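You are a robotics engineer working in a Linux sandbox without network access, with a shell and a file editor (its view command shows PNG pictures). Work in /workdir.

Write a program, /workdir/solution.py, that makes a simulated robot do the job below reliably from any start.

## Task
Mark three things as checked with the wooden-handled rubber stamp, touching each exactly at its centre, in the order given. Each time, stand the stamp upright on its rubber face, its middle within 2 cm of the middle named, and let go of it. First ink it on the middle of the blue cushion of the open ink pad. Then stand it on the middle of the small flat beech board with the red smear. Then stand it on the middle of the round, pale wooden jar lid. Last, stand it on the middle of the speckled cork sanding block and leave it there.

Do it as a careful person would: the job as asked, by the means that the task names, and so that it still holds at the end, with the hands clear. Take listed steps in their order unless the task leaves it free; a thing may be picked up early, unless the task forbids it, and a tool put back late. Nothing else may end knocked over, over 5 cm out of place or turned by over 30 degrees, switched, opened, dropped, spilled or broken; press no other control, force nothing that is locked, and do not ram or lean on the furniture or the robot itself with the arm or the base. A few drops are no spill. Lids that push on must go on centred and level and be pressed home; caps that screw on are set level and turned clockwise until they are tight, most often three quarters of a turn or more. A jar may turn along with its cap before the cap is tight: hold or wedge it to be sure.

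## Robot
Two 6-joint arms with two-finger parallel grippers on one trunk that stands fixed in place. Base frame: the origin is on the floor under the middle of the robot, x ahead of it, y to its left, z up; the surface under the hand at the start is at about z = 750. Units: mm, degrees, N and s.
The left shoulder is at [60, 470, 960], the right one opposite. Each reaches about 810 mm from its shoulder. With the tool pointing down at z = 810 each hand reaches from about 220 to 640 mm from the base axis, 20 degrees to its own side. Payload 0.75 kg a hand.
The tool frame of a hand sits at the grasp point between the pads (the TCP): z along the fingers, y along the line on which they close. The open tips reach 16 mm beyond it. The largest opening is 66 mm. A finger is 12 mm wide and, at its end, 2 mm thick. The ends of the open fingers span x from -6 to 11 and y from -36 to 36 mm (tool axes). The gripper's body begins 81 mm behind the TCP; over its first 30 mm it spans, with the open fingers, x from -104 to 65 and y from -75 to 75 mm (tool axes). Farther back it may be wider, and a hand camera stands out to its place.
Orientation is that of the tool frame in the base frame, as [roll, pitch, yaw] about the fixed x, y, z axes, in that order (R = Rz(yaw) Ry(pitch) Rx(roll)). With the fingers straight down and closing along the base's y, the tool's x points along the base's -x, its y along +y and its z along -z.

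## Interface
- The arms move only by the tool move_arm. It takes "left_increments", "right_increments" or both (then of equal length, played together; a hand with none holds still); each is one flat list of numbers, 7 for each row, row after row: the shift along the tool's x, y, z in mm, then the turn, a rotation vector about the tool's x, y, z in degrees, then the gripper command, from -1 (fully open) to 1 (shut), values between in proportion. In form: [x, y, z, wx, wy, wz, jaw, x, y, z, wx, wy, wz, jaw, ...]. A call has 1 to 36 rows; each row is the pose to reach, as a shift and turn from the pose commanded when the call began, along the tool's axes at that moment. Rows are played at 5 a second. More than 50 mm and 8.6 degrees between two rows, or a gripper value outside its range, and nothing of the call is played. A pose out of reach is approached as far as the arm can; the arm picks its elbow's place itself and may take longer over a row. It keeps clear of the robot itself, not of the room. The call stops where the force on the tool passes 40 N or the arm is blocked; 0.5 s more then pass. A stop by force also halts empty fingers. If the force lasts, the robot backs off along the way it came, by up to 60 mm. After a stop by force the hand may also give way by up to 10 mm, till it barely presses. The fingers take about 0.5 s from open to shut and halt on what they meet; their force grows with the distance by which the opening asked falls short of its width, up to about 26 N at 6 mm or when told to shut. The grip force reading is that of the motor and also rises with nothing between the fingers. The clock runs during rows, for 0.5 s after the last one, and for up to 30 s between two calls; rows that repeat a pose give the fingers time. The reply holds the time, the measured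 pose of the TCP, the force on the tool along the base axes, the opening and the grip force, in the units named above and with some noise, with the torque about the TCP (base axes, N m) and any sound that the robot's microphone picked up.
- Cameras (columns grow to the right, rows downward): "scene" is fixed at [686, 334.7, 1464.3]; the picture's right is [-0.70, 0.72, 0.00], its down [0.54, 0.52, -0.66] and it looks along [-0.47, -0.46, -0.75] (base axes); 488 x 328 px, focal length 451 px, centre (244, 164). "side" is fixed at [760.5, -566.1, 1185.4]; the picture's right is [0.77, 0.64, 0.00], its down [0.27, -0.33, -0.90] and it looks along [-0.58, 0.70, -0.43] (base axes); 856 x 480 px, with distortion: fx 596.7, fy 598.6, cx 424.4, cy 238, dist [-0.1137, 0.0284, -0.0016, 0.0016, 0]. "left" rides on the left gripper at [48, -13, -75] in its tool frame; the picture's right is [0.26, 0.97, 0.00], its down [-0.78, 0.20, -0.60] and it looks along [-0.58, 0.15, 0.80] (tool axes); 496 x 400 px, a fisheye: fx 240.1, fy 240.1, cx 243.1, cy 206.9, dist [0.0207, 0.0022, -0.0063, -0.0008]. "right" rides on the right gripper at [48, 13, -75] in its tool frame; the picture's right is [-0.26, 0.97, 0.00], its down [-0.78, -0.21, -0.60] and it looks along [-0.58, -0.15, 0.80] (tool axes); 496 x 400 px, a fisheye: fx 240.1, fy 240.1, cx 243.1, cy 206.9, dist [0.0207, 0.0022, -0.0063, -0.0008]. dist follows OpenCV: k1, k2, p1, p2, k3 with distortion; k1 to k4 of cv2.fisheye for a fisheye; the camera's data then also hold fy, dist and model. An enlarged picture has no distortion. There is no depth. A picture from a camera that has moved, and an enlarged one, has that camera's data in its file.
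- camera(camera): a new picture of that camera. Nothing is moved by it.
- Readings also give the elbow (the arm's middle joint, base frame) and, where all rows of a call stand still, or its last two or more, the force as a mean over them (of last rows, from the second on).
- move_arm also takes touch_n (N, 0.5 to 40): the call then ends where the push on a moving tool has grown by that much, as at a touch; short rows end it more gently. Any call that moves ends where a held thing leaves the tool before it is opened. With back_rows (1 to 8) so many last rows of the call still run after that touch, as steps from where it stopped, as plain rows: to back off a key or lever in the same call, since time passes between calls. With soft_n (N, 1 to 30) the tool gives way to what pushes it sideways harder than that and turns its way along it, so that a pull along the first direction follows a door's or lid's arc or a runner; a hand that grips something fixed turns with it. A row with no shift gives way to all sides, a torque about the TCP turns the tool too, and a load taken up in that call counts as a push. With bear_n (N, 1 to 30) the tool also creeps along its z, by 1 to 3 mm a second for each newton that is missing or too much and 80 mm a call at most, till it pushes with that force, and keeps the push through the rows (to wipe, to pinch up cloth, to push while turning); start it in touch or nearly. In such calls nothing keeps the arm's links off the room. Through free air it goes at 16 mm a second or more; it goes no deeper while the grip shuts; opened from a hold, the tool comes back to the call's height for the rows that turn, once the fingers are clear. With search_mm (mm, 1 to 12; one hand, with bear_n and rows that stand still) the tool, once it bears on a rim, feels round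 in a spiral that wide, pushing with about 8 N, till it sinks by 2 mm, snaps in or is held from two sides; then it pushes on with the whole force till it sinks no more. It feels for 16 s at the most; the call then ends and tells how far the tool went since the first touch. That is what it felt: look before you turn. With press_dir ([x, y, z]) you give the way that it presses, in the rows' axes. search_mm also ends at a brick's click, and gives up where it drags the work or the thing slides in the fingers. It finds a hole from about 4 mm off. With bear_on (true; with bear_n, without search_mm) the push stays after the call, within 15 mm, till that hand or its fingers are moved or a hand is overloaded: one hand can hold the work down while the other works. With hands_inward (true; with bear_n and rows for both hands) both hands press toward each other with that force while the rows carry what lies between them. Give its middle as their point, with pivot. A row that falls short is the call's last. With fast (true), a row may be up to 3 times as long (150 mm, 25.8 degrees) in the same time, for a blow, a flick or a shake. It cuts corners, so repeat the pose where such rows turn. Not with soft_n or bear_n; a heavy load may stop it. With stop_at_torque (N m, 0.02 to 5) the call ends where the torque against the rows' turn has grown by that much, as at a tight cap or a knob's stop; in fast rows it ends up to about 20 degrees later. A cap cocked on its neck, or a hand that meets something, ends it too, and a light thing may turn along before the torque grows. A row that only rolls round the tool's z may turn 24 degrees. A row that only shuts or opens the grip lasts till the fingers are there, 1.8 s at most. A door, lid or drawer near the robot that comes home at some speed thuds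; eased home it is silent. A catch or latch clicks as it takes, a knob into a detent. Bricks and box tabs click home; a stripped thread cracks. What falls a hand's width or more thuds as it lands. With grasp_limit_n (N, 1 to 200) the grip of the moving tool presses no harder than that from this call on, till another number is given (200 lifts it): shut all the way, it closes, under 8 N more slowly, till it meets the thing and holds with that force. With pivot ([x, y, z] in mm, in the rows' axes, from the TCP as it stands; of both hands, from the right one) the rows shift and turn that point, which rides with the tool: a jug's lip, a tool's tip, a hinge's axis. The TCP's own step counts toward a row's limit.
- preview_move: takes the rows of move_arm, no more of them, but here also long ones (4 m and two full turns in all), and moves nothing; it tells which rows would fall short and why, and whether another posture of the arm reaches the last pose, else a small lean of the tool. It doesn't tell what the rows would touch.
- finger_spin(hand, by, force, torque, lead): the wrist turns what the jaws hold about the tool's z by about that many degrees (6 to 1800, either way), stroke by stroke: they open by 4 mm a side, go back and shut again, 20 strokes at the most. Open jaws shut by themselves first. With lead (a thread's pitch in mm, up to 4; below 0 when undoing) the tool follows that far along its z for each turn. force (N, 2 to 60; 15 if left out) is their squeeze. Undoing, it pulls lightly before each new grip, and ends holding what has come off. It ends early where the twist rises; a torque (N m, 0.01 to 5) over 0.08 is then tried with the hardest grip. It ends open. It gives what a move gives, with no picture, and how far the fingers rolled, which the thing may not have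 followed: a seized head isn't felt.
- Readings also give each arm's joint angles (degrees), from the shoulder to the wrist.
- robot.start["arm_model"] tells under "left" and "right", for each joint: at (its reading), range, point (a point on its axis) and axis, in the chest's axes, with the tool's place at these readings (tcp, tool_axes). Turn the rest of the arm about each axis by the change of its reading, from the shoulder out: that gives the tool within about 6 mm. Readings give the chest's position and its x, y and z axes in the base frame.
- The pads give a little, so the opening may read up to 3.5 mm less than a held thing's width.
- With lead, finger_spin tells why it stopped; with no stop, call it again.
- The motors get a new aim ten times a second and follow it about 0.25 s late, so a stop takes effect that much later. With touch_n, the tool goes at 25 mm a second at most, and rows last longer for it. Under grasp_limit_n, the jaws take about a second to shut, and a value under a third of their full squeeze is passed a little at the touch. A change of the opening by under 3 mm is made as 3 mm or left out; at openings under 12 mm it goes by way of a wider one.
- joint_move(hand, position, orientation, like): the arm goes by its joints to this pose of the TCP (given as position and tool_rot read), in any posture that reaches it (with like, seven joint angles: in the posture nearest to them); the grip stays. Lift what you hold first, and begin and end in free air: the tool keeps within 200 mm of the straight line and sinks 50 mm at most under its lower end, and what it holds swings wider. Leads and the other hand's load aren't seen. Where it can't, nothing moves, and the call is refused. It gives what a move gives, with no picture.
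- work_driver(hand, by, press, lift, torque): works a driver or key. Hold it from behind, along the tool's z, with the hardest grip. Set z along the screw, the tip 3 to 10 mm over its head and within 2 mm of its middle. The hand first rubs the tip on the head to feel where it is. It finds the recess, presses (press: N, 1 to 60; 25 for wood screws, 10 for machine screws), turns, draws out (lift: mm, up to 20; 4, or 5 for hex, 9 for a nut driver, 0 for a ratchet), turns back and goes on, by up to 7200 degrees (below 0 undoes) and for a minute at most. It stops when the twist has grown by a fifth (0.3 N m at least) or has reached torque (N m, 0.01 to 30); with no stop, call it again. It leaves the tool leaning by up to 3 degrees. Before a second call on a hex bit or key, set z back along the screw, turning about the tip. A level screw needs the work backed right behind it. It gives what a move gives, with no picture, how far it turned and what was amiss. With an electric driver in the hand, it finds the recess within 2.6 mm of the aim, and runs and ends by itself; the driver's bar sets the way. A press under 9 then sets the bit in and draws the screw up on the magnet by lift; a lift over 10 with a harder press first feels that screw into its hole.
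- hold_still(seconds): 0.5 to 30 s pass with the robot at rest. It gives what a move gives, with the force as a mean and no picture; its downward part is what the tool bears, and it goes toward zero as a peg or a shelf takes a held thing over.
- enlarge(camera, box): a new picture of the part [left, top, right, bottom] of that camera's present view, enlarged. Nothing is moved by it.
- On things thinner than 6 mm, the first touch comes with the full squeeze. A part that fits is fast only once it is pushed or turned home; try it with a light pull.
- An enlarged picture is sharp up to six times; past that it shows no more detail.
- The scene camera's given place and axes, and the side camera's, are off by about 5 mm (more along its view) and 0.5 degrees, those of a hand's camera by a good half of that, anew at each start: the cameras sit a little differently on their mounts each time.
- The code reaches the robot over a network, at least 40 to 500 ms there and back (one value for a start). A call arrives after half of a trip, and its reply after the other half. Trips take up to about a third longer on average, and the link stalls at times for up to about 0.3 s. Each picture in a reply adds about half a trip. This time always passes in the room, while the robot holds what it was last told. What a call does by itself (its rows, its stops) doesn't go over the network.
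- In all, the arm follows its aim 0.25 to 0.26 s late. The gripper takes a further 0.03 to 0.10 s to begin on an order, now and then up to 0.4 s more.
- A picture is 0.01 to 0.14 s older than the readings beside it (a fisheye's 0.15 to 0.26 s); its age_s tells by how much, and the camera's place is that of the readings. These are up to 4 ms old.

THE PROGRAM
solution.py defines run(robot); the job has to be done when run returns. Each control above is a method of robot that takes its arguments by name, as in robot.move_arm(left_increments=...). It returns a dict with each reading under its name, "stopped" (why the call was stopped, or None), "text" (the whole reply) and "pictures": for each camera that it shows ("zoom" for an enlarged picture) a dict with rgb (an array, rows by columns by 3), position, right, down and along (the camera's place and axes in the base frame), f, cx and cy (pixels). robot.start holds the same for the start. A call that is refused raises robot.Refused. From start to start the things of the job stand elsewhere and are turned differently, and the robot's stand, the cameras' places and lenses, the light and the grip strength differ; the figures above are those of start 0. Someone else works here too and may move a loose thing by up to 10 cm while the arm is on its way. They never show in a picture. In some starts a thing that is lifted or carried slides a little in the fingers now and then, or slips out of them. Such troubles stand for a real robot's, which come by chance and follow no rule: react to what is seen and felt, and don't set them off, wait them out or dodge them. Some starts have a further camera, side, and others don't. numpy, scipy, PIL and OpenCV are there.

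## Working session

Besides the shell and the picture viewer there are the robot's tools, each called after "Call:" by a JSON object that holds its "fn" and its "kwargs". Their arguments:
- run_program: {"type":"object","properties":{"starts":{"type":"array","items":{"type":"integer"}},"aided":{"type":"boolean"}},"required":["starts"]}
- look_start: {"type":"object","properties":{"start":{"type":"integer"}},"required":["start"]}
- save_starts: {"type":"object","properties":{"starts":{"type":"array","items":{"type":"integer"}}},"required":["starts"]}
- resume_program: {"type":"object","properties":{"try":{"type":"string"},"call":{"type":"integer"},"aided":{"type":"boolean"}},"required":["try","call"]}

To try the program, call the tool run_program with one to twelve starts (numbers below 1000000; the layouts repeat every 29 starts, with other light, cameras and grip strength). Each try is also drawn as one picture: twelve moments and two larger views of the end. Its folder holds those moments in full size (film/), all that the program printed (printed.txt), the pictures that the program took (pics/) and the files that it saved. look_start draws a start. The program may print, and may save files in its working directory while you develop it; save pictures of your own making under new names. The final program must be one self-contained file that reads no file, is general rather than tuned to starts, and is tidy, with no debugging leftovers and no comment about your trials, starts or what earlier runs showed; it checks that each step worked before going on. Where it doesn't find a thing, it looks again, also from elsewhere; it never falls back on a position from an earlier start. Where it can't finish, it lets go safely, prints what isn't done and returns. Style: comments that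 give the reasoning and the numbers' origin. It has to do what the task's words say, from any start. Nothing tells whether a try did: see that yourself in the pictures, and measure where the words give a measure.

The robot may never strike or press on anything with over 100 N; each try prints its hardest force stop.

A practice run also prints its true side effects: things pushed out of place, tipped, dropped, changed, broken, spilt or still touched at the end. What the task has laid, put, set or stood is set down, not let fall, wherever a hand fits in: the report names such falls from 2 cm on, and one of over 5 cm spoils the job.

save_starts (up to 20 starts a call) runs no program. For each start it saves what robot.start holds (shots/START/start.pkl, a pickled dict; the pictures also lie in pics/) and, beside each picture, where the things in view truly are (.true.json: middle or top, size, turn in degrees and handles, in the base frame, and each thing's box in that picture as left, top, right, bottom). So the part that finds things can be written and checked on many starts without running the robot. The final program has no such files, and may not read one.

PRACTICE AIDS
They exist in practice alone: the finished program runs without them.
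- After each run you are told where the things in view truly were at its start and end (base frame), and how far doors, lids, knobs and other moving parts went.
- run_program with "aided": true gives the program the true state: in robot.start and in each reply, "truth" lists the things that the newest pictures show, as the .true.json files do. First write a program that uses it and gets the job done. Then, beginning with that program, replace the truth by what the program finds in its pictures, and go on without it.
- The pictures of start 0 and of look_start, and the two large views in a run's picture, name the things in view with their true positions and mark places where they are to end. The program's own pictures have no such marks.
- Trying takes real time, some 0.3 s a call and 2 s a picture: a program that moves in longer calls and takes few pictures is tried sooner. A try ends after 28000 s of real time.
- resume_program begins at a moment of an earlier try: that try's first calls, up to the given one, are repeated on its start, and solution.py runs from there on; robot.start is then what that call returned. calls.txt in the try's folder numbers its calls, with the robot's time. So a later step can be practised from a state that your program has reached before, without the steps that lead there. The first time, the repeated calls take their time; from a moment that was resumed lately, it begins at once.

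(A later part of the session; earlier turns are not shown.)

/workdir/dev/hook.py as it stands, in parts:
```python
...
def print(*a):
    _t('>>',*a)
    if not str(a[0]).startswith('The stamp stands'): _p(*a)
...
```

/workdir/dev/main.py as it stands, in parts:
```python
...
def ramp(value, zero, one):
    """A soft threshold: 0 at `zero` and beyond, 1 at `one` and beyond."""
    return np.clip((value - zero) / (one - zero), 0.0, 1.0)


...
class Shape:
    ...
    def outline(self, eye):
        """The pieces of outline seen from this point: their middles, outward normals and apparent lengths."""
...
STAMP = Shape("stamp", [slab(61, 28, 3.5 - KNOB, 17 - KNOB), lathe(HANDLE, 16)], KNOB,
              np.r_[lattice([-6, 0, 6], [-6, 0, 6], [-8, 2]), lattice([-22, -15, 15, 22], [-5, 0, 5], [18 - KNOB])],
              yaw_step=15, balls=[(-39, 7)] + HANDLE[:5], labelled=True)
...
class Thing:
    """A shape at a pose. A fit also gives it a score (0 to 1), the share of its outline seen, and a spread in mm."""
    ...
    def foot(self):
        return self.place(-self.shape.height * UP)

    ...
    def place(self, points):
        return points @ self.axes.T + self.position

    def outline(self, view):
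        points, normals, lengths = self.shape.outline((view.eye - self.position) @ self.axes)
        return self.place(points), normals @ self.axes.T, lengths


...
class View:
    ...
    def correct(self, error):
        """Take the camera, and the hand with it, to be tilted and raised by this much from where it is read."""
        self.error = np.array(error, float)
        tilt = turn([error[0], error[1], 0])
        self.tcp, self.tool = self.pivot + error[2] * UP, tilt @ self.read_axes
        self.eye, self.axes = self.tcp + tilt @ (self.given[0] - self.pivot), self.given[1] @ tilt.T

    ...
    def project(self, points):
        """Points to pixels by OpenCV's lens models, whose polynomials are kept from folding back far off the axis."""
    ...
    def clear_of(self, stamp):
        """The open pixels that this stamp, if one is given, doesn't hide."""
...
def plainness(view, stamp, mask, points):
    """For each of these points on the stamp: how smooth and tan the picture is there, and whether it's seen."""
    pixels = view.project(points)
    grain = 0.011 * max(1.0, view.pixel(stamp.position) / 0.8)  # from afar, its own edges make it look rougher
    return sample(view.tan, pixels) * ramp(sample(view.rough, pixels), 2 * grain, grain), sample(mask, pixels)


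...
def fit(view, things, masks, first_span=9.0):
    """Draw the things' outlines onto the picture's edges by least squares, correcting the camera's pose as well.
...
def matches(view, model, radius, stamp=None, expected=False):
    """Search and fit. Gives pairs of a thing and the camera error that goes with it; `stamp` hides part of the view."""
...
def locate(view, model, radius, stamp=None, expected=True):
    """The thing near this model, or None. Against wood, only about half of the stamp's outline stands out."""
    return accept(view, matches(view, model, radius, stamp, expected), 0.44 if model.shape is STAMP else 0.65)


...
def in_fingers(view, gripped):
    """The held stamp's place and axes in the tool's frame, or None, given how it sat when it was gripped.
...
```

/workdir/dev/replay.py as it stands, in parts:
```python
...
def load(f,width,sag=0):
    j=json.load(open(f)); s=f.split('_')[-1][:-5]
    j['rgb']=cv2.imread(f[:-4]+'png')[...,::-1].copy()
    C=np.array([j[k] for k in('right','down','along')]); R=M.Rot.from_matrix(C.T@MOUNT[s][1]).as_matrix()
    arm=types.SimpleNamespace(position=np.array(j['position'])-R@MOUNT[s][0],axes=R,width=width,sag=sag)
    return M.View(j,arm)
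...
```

View /workdir/dev/v.png

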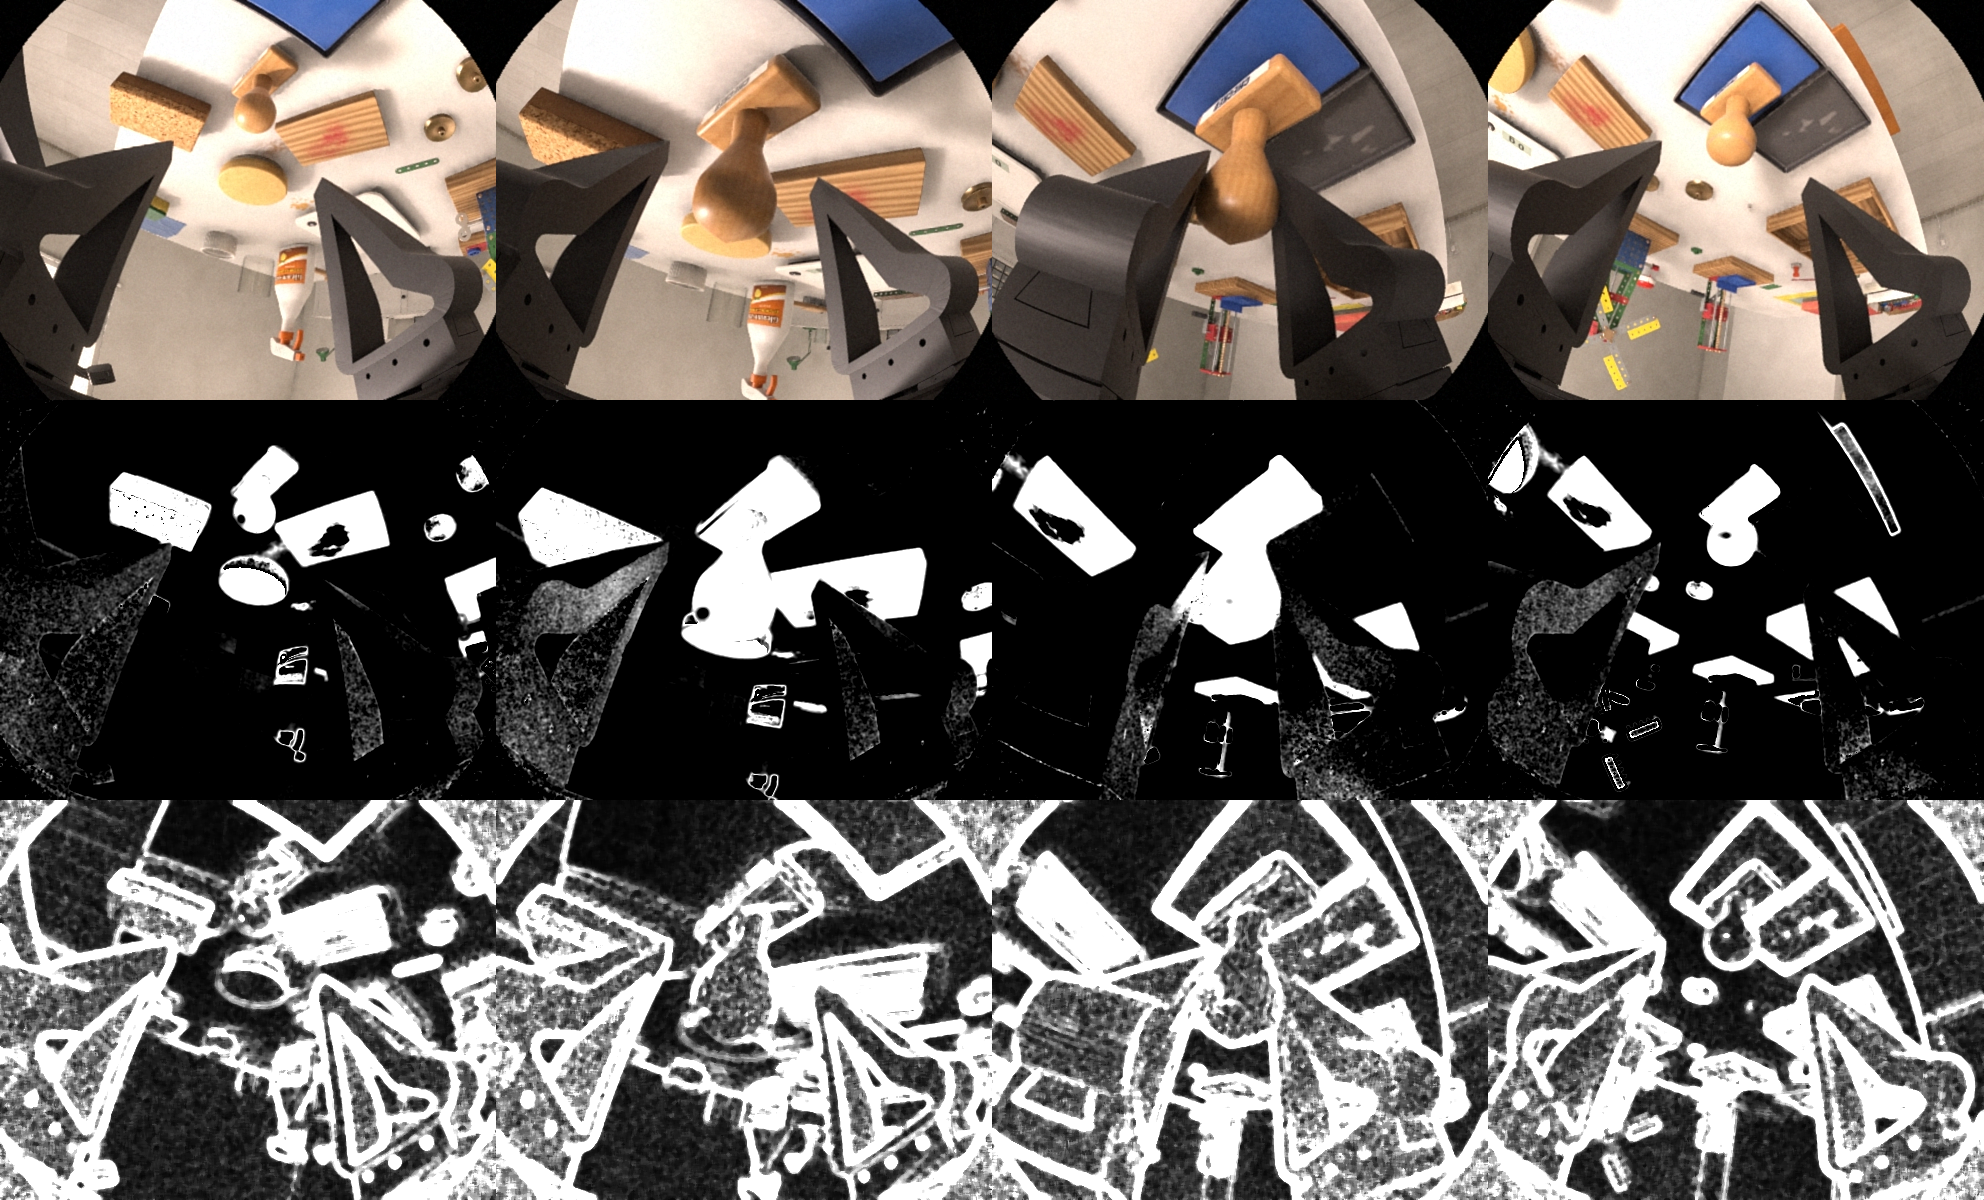

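```bash
cd /workdir && cat > dev/t62.py <<'E'
import sys; sys.path.insert(0,'/workdir/dev')
from replay import *
d='/workdir/runs/034_start27831/pics/'
def draw(v,things):
    im=cv2.resize(v.picture['rgb'][...,::-1],None,fx=2,fy=2)
    for t in things:
        p,_,_=t.outline(v)
        for q in v.project(p): cv2.circle(im,tuple((2*q+0.5).astype(int).tolist()),2,(0,255,0),-1)
        q=v.project((t.foot if t.shape is M.STAMP else t.position)[None])[0]
        cv2.drawMarker(im,tuple((2*q+0.5).astype(int).tolist()),(0,0,255) if t.shape is M.STAMP else (255,255,0))
    return im[:500,200:900]
v=load(d+'042_left.json',66)
s=M.locate(v,M.Thing(M.STAMP,np.r_[v.tcp[:2],811],M.LEVEL),15)
x,y,z=(s.position-v.tcp)@v.tool; grasp=np.array([x,y,z]),v.tool.T@s.axes; sag=v.error[2]
v=load(d+'047_left.json',27,sag); print('047 read tcp',v.pivot,M.Rot.from_matrix(v.read_axes).as_euler('xyz',True))
g=M.Thing(M.STAMP,v.tcp+v.tool@grasp[0],v.tool@grasp[1],M.GRIPPED)
h=M.in_fingers(v,g)
car=lambda:M.Thing(M.STAMP,v.tcp+v.tool@h[0],v.tool@h[1],M.GRIPPED)
t=M.locate(v,M.Thing(M.CUSHION,np.r_[car().foot[:2],764],M.LEVEL),45,car(),False)
print('047 foot',car().foot,'target',t.position,t.yaw,t.score,t.spread,v.error,'diff',car().foot-t.position, 'up',car().axes[:,2]*57.3)
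tiles=[draw(v,[car(),t])]
for n,side in((54,'left'),(59,'right'),(62,'right')):
    v=load(d+'%03d_%s.json'%(n,side),66,sag); print(n,'read tcp',v.pivot,'back 65',v.pivot+65*v.read_axes[:,2],M.Rot.from_matrix(v.read_axes).as_euler('xyz',True))
    s=M.locate(v,M.Thing(M.STAMP,t.position+61*M.UP,M.LEVEL),40); tt=M.locate(v,t,40,s); M.fit(v,[s,tt],[v.open,v.clear_of(s)])
    print(n,'foot',s.foot,'target',tt.position,v.error,'diff',s.foot-tt.position,'in target axes',(s.foot-tt.position)@tt.axes,s.score,tt.score)
    tiles.append(draw(v,[s,tt]))
cv2.imwrite('dev/v.png',np.vstack([np.hstack(tiles[:2]),np.hstack(tiles[2:])]))
E
python3 dev/t62.py; ls runs/034_start27831/film
```

```text
047 read tcp [415.2  68.1 836.6] [-179.6   24.9 -153.5]
047 foot [412.8  71.4 778.8] target [410.4  68.  764. ] 1.7300647297335425 1.0 0.5733394514415805 [ 0.2  0.7 -1.2] diff [ 2.4  3.3 14.8] up [ 0.6 -2.  57.3]
54 read tcp [393.   54.8 889.9] back 65 [417.6  67.2 831. ] [-179.7   25.1 -152.6]
54 foot [421.8  72.3 764.1] target [409.6  67.8 764. ] [-1.1  2.5 -2.7] diff [12.2  4.5  0.1] in target axes [12.3  4.   0.1] 0.879157094771216 1.0
59 read tcp [390.9  24.1 905.7] back 65 [411.8  54.3 852.1] [-178.9   34.4 -122.8]
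59 foot [416.8  65.6 764.1] target [407.6  61.  763.9] [ 0.7 -0.9 -0.7] diff [9.3 4.6 0.1] in target axes [9.7 3.6 0.1] 0.8254675490514525 1.0
62 read tcp [398.5  39.2 867. ] back 65 [419.4  70.3 813.9] [ 179.8   35.2 -124.3]
62 foot [419.3  65.1 764.1] target [410.3  59.9 763.9] [ 0.9 -1.8  0. ] diff [8.9 5.2 0.2] in target axes [9.5 4.2 0.2] 0.8255432031112788 1.0
00_0s.png
01_13s.png
02_34s.png
03_47s.png
04_62s.png
05_81s.png
06_92s.png
07_111s.png
08_124s.png
09_140s.png
10_164s.png
11_171s.png
```

View /workdir/dev/v.png

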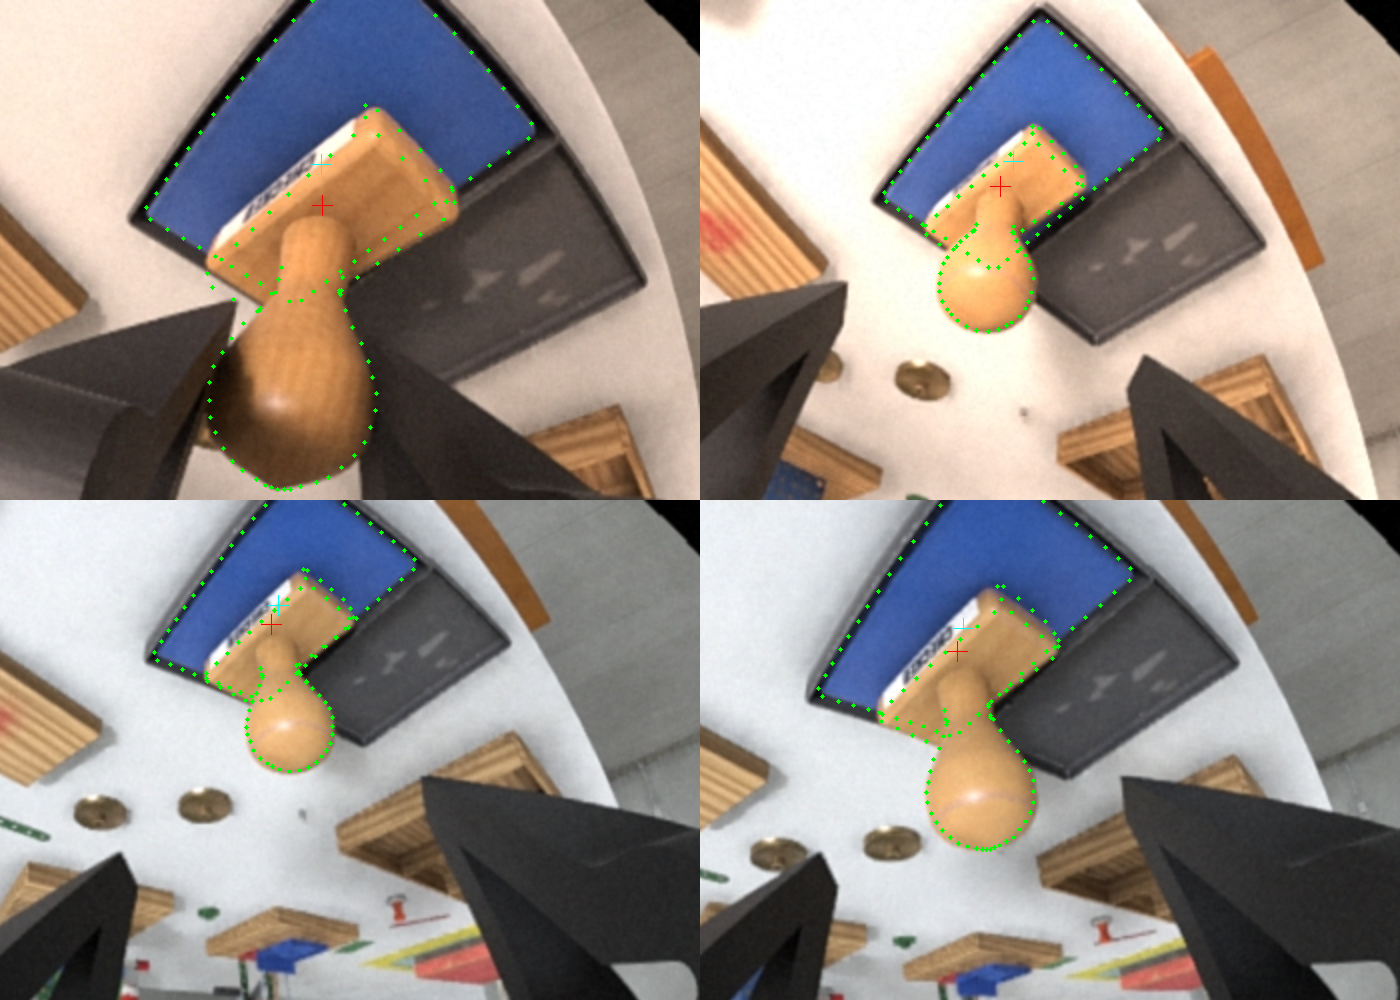

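```bash
cd /workdir && ls runs | cut -d_ -f1 | sort | uniq -c | tail -12; sed -n 1,60p dev/released.py; head -5 runs/034_start27831/calls.txt; cat dev/build.sh; cat dev/hook.py | head -60
```

```text
      1 023
      1 024
      1 025
      1 026
      1 027
      1 028
      1 029
      1 030
      1 031
      6 032
     12 033
     11 034
"""montage of the hand picture after each release; usage: released.py RUNPREFIX [first count]"""
import sys,glob,json,os,numpy as np,cv2
ds=sorted(glob.glob('/workdir/runs/%s_*'%sys.argv[1]))
if len(sys.argv)>2: ds=ds[int(sys.argv[2]):int(sys.argv[2])+int(sys.argv[3])]
rows=[]
for d in ds:
    prev=None; tiles=[]
    for f in sorted(glob.glob(d+'/pics/*_left.json')+glob.glob(d+'/pics/*_right.json')):
        j=json.load(open(f)); n=int(os.path.basename(f)[:3]); side=f.split('_')[-1]
        p=np.array(j['position']); a=np.array(j['along'])
        if prev and prev[0]==side and n-prev[1]>=5 and a@prev[3]>0.99 and 15<p[2]-prev[2][2]<65 and np.linalg.norm(p-prev[2])<80:
            im=cv2.imread(f[:-4]+'png'); x=243+(38 if side.startswith('left') else -38)
            t=cv2.resize(im[10:190,x-100:x+100],(160,144),interpolation=cv2.INTER_AREA); tiles.append(t)
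        prev=side,n,p,a
    print(d,len(tiles))
    tiles=(tiles+[np.zeros((144,160,3),np.uint8)]*4)[:4]
    r=np.hstack(tiles); cv2.putText(r,d.split('start')[-1],(2,14),0,0.5,(0,0,255),2); rows.append(r)
if len(rows)%2: rows.append(rows[0]*0)
cv2.imwrite('/workdir/dev/v.png',np.vstack([np.hstack([rows[i],np.zeros((144,8,3),np.uint8),rows[i+1]]) for i in range(0,len(rows),2)]))
1 1.9 s move_arm
2 4.7 s move_arm
3 4.9 s camera
4 5.4 s enlarge
5 6.2 s enlarge
cd /workdir; cat dev/main.py dev/hook.py > solution.py; python3 -m py_compile solution.py && rm -rf __pycache__


# ---- development logging ----
import pickle as _pk, traceback as _tb, time as _time
_f=open('trace.txt','w'); _p=print; _LOG=[]; _T={}; _now=[0]; _OUT=[]
np.set_printoptions(precision=1,suppress=True,linewidth=200)
def _t(*a): _p('%.0fs'%_now[0],*a,file=_f,flush=True)
def print(*a):
    _t('>>',*a)
    if not str(a[0]).startswith('The stamp stands'): _p(*a)
_NAMES={'ink pad':CUSHION,'beech base board':BOARD,'lid':LID,'sanding block':BLOCK,'rubber stamp':STAMP}
def _upd(r):
    _now[0]=r.get('time_s',_now[0])
    for t in r.get('truth',[]) or []:
        if t['name'] not in _NAMES or (t['name']=='ink pad' and 'top' not in t): continue
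        c=np.array(t.get('top',t.get('centre')))
        if t['name'] in _T and t['name']!='rubber stamp' and np.linalg.norm(_T[t['name']]['c']-c)>3: print('TRUTH MOVED',t['name'],_T[t['name']]['c'],c)
        _T[t['name']]=dict(t,c=c)
def _true(shape):
    for n,s in _NAMES.items():
        if s is shape and n in _T:
            t=_T[n]; return np.array(t['handles'][0]) if s is STAMP else np.r_[t['c'][:2],TABLE+s.height]
class _Robot:
    def __init__(s,r): s.r=r; s.start=r.start; s.Refused=r.Refused; _upd(r.start)
    def __getattr__(s,n):
        def call(**k):
            r=getattr(s.r,n)(**k); _upd(r)
            if r.get('stopped'): _t('STOP',r['text'][:600])
            return r
        return call
_vi=View.__init__
def _view(self,picture,arm=None):
    _vi(self,picture,arm)
    self.log=dict(pic=picture,hand=arm and dict(side=arm.side,p=arm.position,R=arm.axes,width=arm.width,sag=arm.sag),truth={k:dict(v) for k,v in _T.items()},
        tag='/'.join(f.name for f in _tb.extract_stack()[-5:-1] if f.name not in('view','stamp','_run','run','w')),found=[],time=_now[0])
    _LOG.append(self.log); _t('VIEW',len(_LOG)-1,self.log['tag'],arm and (arm.side,arm.position,round(arm.azimuth),round(arm.lean),arm.width))
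View.__init__=_view
def _note(kind,view,t):
    tr=_true(t.shape)
    view.log['found'].append((kind,t.shape.name,t.position,t.axes,view.error,t.score))
    _t('   ',kind,t.shape.name,t.position,'tilt %.0f'%np.degrees(np.arccos(min(1,t.axes[2,2]))),'yaw %.0f score %.2f seen %.2f spread %.1f'%(t.yaw,t.score,t.seen,t.spread),'cam',view.error,'' if tr is None else 'err %s'%(t.position-tr))
_loc=locate
def locate(view,model,radius,stamp=None,expected=True):
    t=_loc(view,model,radius,stamp,expected)
    if t: _note('locate',view,t)
    else: _t('    NOT FOUND',model.shape.name,model.position,[(round(float(m.score),2),round(float(m.seen),2)) for m,_ in matches(view,model,radius,stamp)]); view.log['found'].append(('miss',model.shape.name,model.position,model.axes,view.error,0))
    return t
_lt=locate_tumbled
def locate_tumbled(view,spot,radius):
    t=_lt(view,spot,radius)
    if t: _note('tumbled',view,t)
    else: _t('    NOT FOUND tumbled',spot,'true',_true(STAMP))
    return t
_fit=fit
def fit(view,things,masks,first_span=9):
    _fit(view,things,masks,first_span)
    if first_span<9: _note('inhand',view,things[0])
    elif _tb.extract_stack()[-2].name=='spot_target': _note('follow',view,things[0])
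    if len(things)==2:
        for t in things: _note('joint',view,t)
```

```bash
cd /workdir && cat > dev/t63.py <<'E'
"""first looks of each pick in the recorded runs: true score against the best false one"""
import sys; sys.path.insert(0,'/workdir/dev')
from replay import *
from multiprocessing import Pool
cv2.setNumThreads(1)
def job(d):
    out=[]; fs=sorted(glob.glob(d+'/pics/*_left.json')+glob.glob(d+'/pics/*_right.json'))[2:]
    seq=[]
    for f in fs:
        a,b=load(f,66),load(f,27)
        m=(a.open>0)&(b.open==0)
        closed=np.median(a.picture['rgb'].mean(2)[m])<75
        seq.append((f,a,closed))
    for i in range(1,len(seq)):
        if seq[i][2] and not seq[i-1][2]:
            last=seq[i-1][1]; knob=last.tcp-4*last.tool[:,2]
            h=min((811,823,825,836,841),key=lambda z:abs(z-knob[2])); knob[2]=h
            for f,v,c in seq[max(0,i-5):i][::-1]:
                if c or f[-9:]!=seq[i-1][0][-9:]: break
                dist=np.linalg.norm(v.tcp-knob)
                if 85<dist<120 and np.linalg.norm(v.tcp+100*v.tool[:,2]-knob)<40:
                    out.append((f,knob.copy()))
    return out
if __name__=='__main__':
    ds=sorted(glob.glob('/workdir/runs/03[34]_*'))
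    R=sum(Pool(2).map(job,ds),[])
    pickle.dump(R,open('/workdir/dev/t63.pkl','wb')); print(len(R))
E
python3 dev/t63.py
cat > dev/t64.py <<'E'
import sys; sys.path.insert(0,'/workdir/dev')
from replay import *
from multiprocessing import Pool
cv2.setNumThreads(1)
def parts(v,t,e):
    v.correct(e)
    p,seen=M.plainness(v,t,v.open,t.place(M.STAMP.face)[None]); p=(p*seen).sum()/max(seen.sum(),15)
    return t.score/max(M.ramp(p,0,.75),1e-3),p
def job(a):
    f,knob=a; v=load(f,66); e0=v.error
    found=[]
    for s in((0,0),(20,20),(-20,20),(20,-20),(-20,-20)):
        found+=M.matches(v,M.Thing(M.STAMP,knob+[*s,0],M.LEVEL),45,None,True)
    near=[m for m in found if np.linalg.norm(m[0].position-knob)<22]; far=[m for m in found if np.linalg.norm(m[0].position-knob)>30]
    r=[]
    for g in near,far:
        if g:
            t,e=max(g,key=lambda m:m[0].score); r.append((t.score,*parts(v,t,e),np.linalg.norm(t.position-knob)))
        else: r.append((0,0,0,0))
    return f,r
if __name__=='__main__':
    R=Pool(2).map(job,pickle.load(open('/workdir/dev/t63.pkl','rb')))
    R.sort(key=lambda r:r[1][0][0]-r[1][1][0])
    for f,r in R[:22]: print(f[14:],' | '.join('%.2f outline %.2f plain %.2f d %.0f'%x for x in r))
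    print('true',np.percentile([r[0][0] for _,r in R],[0,5,25,50])*100,'false',np.percentile([r[1][0] for _,r in R],[50,75,95,100])*100)
E
time python3 dev/t64.py
```

```text
82
034_start348952/pics/121_right.json 0.72 outline 0.72 plain 0.91 d 5 | 0.49 outline 0.49 plain 0.75 d 31
034_start476779/pics/113_right.json 0.77 outline 0.77 plain 0.86 d 4 | 0.52 outline 0.52 plain 0.85 d 36
033_start488366/pics/089_left.json 0.75 outline 0.75 plain 0.84 d 11 | 0.50 outline 0.50 plain 0.81 d 50
033_start471527/pics/090_right.json 0.71 outline 0.71 plain 0.88 d 3 | 0.41 outline 0.60 plain 0.51 d 34
033_start726554/pics/108_right.json 0.74 outline 0.74 plain 0.90 d 3 | 0.43 outline 0.44 plain 0.74 d 36
033_start684291/pics/089_right.json 0.70 outline 0.70 plain 0.88 d 3 | 0.39 outline 0.57 plain 0.51 d 41
034_start139633/pics/109_right.json 0.72 outline 0.72 plain 0.97 d 2 | 0.41 outline 0.44 plain 0.70 d 38
034_start27831/pics/033_left.json 0.72 outline 0.84 plain 0.64 d 6 | 0.39 outline 0.57 plain 0.52 d 80
033_start301003/pics/073_right.json 0.76 outline 0.76 plain 0.79 d 4 | 0.42 outline 0.62 plain 0.51 d 43
034_start414808/pics/068_left.json 0.64 outline 0.75 plain 0.64 d 1 | 0.30 outline 0.37 plain 0.61 d 32
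034_start534087/pics/055_left.json 0.77 outline 0.77 plain 0.94 d 7 | 0.41 outline 0.43 plain 0.72 d 31
033_start894375/pics/076_right.json 0.74 outline 0.74 plain 0.85 d 1 | 0.38 outline 0.42 plain 0.69 d 31
033_start58008/pics/090_right.json 0.76 outline 0.76 plain 0.91 d 8 | 0.40 outline 0.53 plain 0.56 d 30
033_start709499/pics/075_right.json 0.74 outline 0.74 plain 0.91 d 6 | 0.37 outline 0.57 plain 0.49 d 36
033_start887844/pics/078_right.json 0.67 outline 0.67 plain 0.94 d 1 | 0.28 outline 0.50 plain 0.42 d 39
033_start726554/pics/080_left.json 0.78 outline 0.78 plain 0.75 d 2 | 0.36 outline 0.43 plain 0.62 d 92
034_start476779/pics/080_right.json 0.82 outline 0.82 plain 0.87 d 4 | 0.37 outline 0.37 plain 0.82 d 34
034_start348952/pics/084_right.json 0.74 outline 0.74 plain 0.84 d 4 | 0.29 outline 0.39 plain 0.57 d 31
033_start488366/pics/122_right.json 0.78 outline 0.78 plain 0.89 d 2 | 0.33 outline 0.54 plain 0.45 d 38
033_start101453/pics/055_left.json 0.85 outline 0.85 plain 0.81 d 5 | 0.40 outline 0.44 plain 0.68 d 31
033_start58008/pics/019_right.json 0.87 outline 0.87 plain 0.84 d 9 | 0.41 outline 0.41 plain 0.74 d 30
034_start534087/pics/120_right.json 0.79 outline 0.79 plain 0.84 d 7 | 0.33 outline 0.40 plain 0.62 d 30
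true [57.6 65.4 73.4 79. ] false [ 0.  32.8 42.1 51.5]
real	0m26.510s
user	0m47.052s
sys	0m0.533s
```

```bash
cd /workdir && cmp solution.py dev/main.py && python3 - <<'E'
import random,glob
done=[196696,476779,27831,414808,778614,534087,348952,743063,306237,139633,266654]
used={int(d.split('start')[-1]) for d in glob.glob('runs/*_start*') if d.split('start')[-1].isdigit()}
left=[k for k in range(29) if k not in {s%29 for s in done}]
random.seed()
out=[k+29*random.randrange(400,34000) for k in left]
assert not used&set(out)
print(len(left),left); print(out)
E
```

```text
18 [0, 1, 2, 3, 4, 5, 6, 7, 8, 9, 10, 11, 12, 13, 14, 15, 16, 17]
[594442, 433667, 389153, 27669, 161563, 125053, 881432, 319993, 332435, 447189, 721008, 755316, 769846, 44383, 654718, 255012, 131589, 958728]
```

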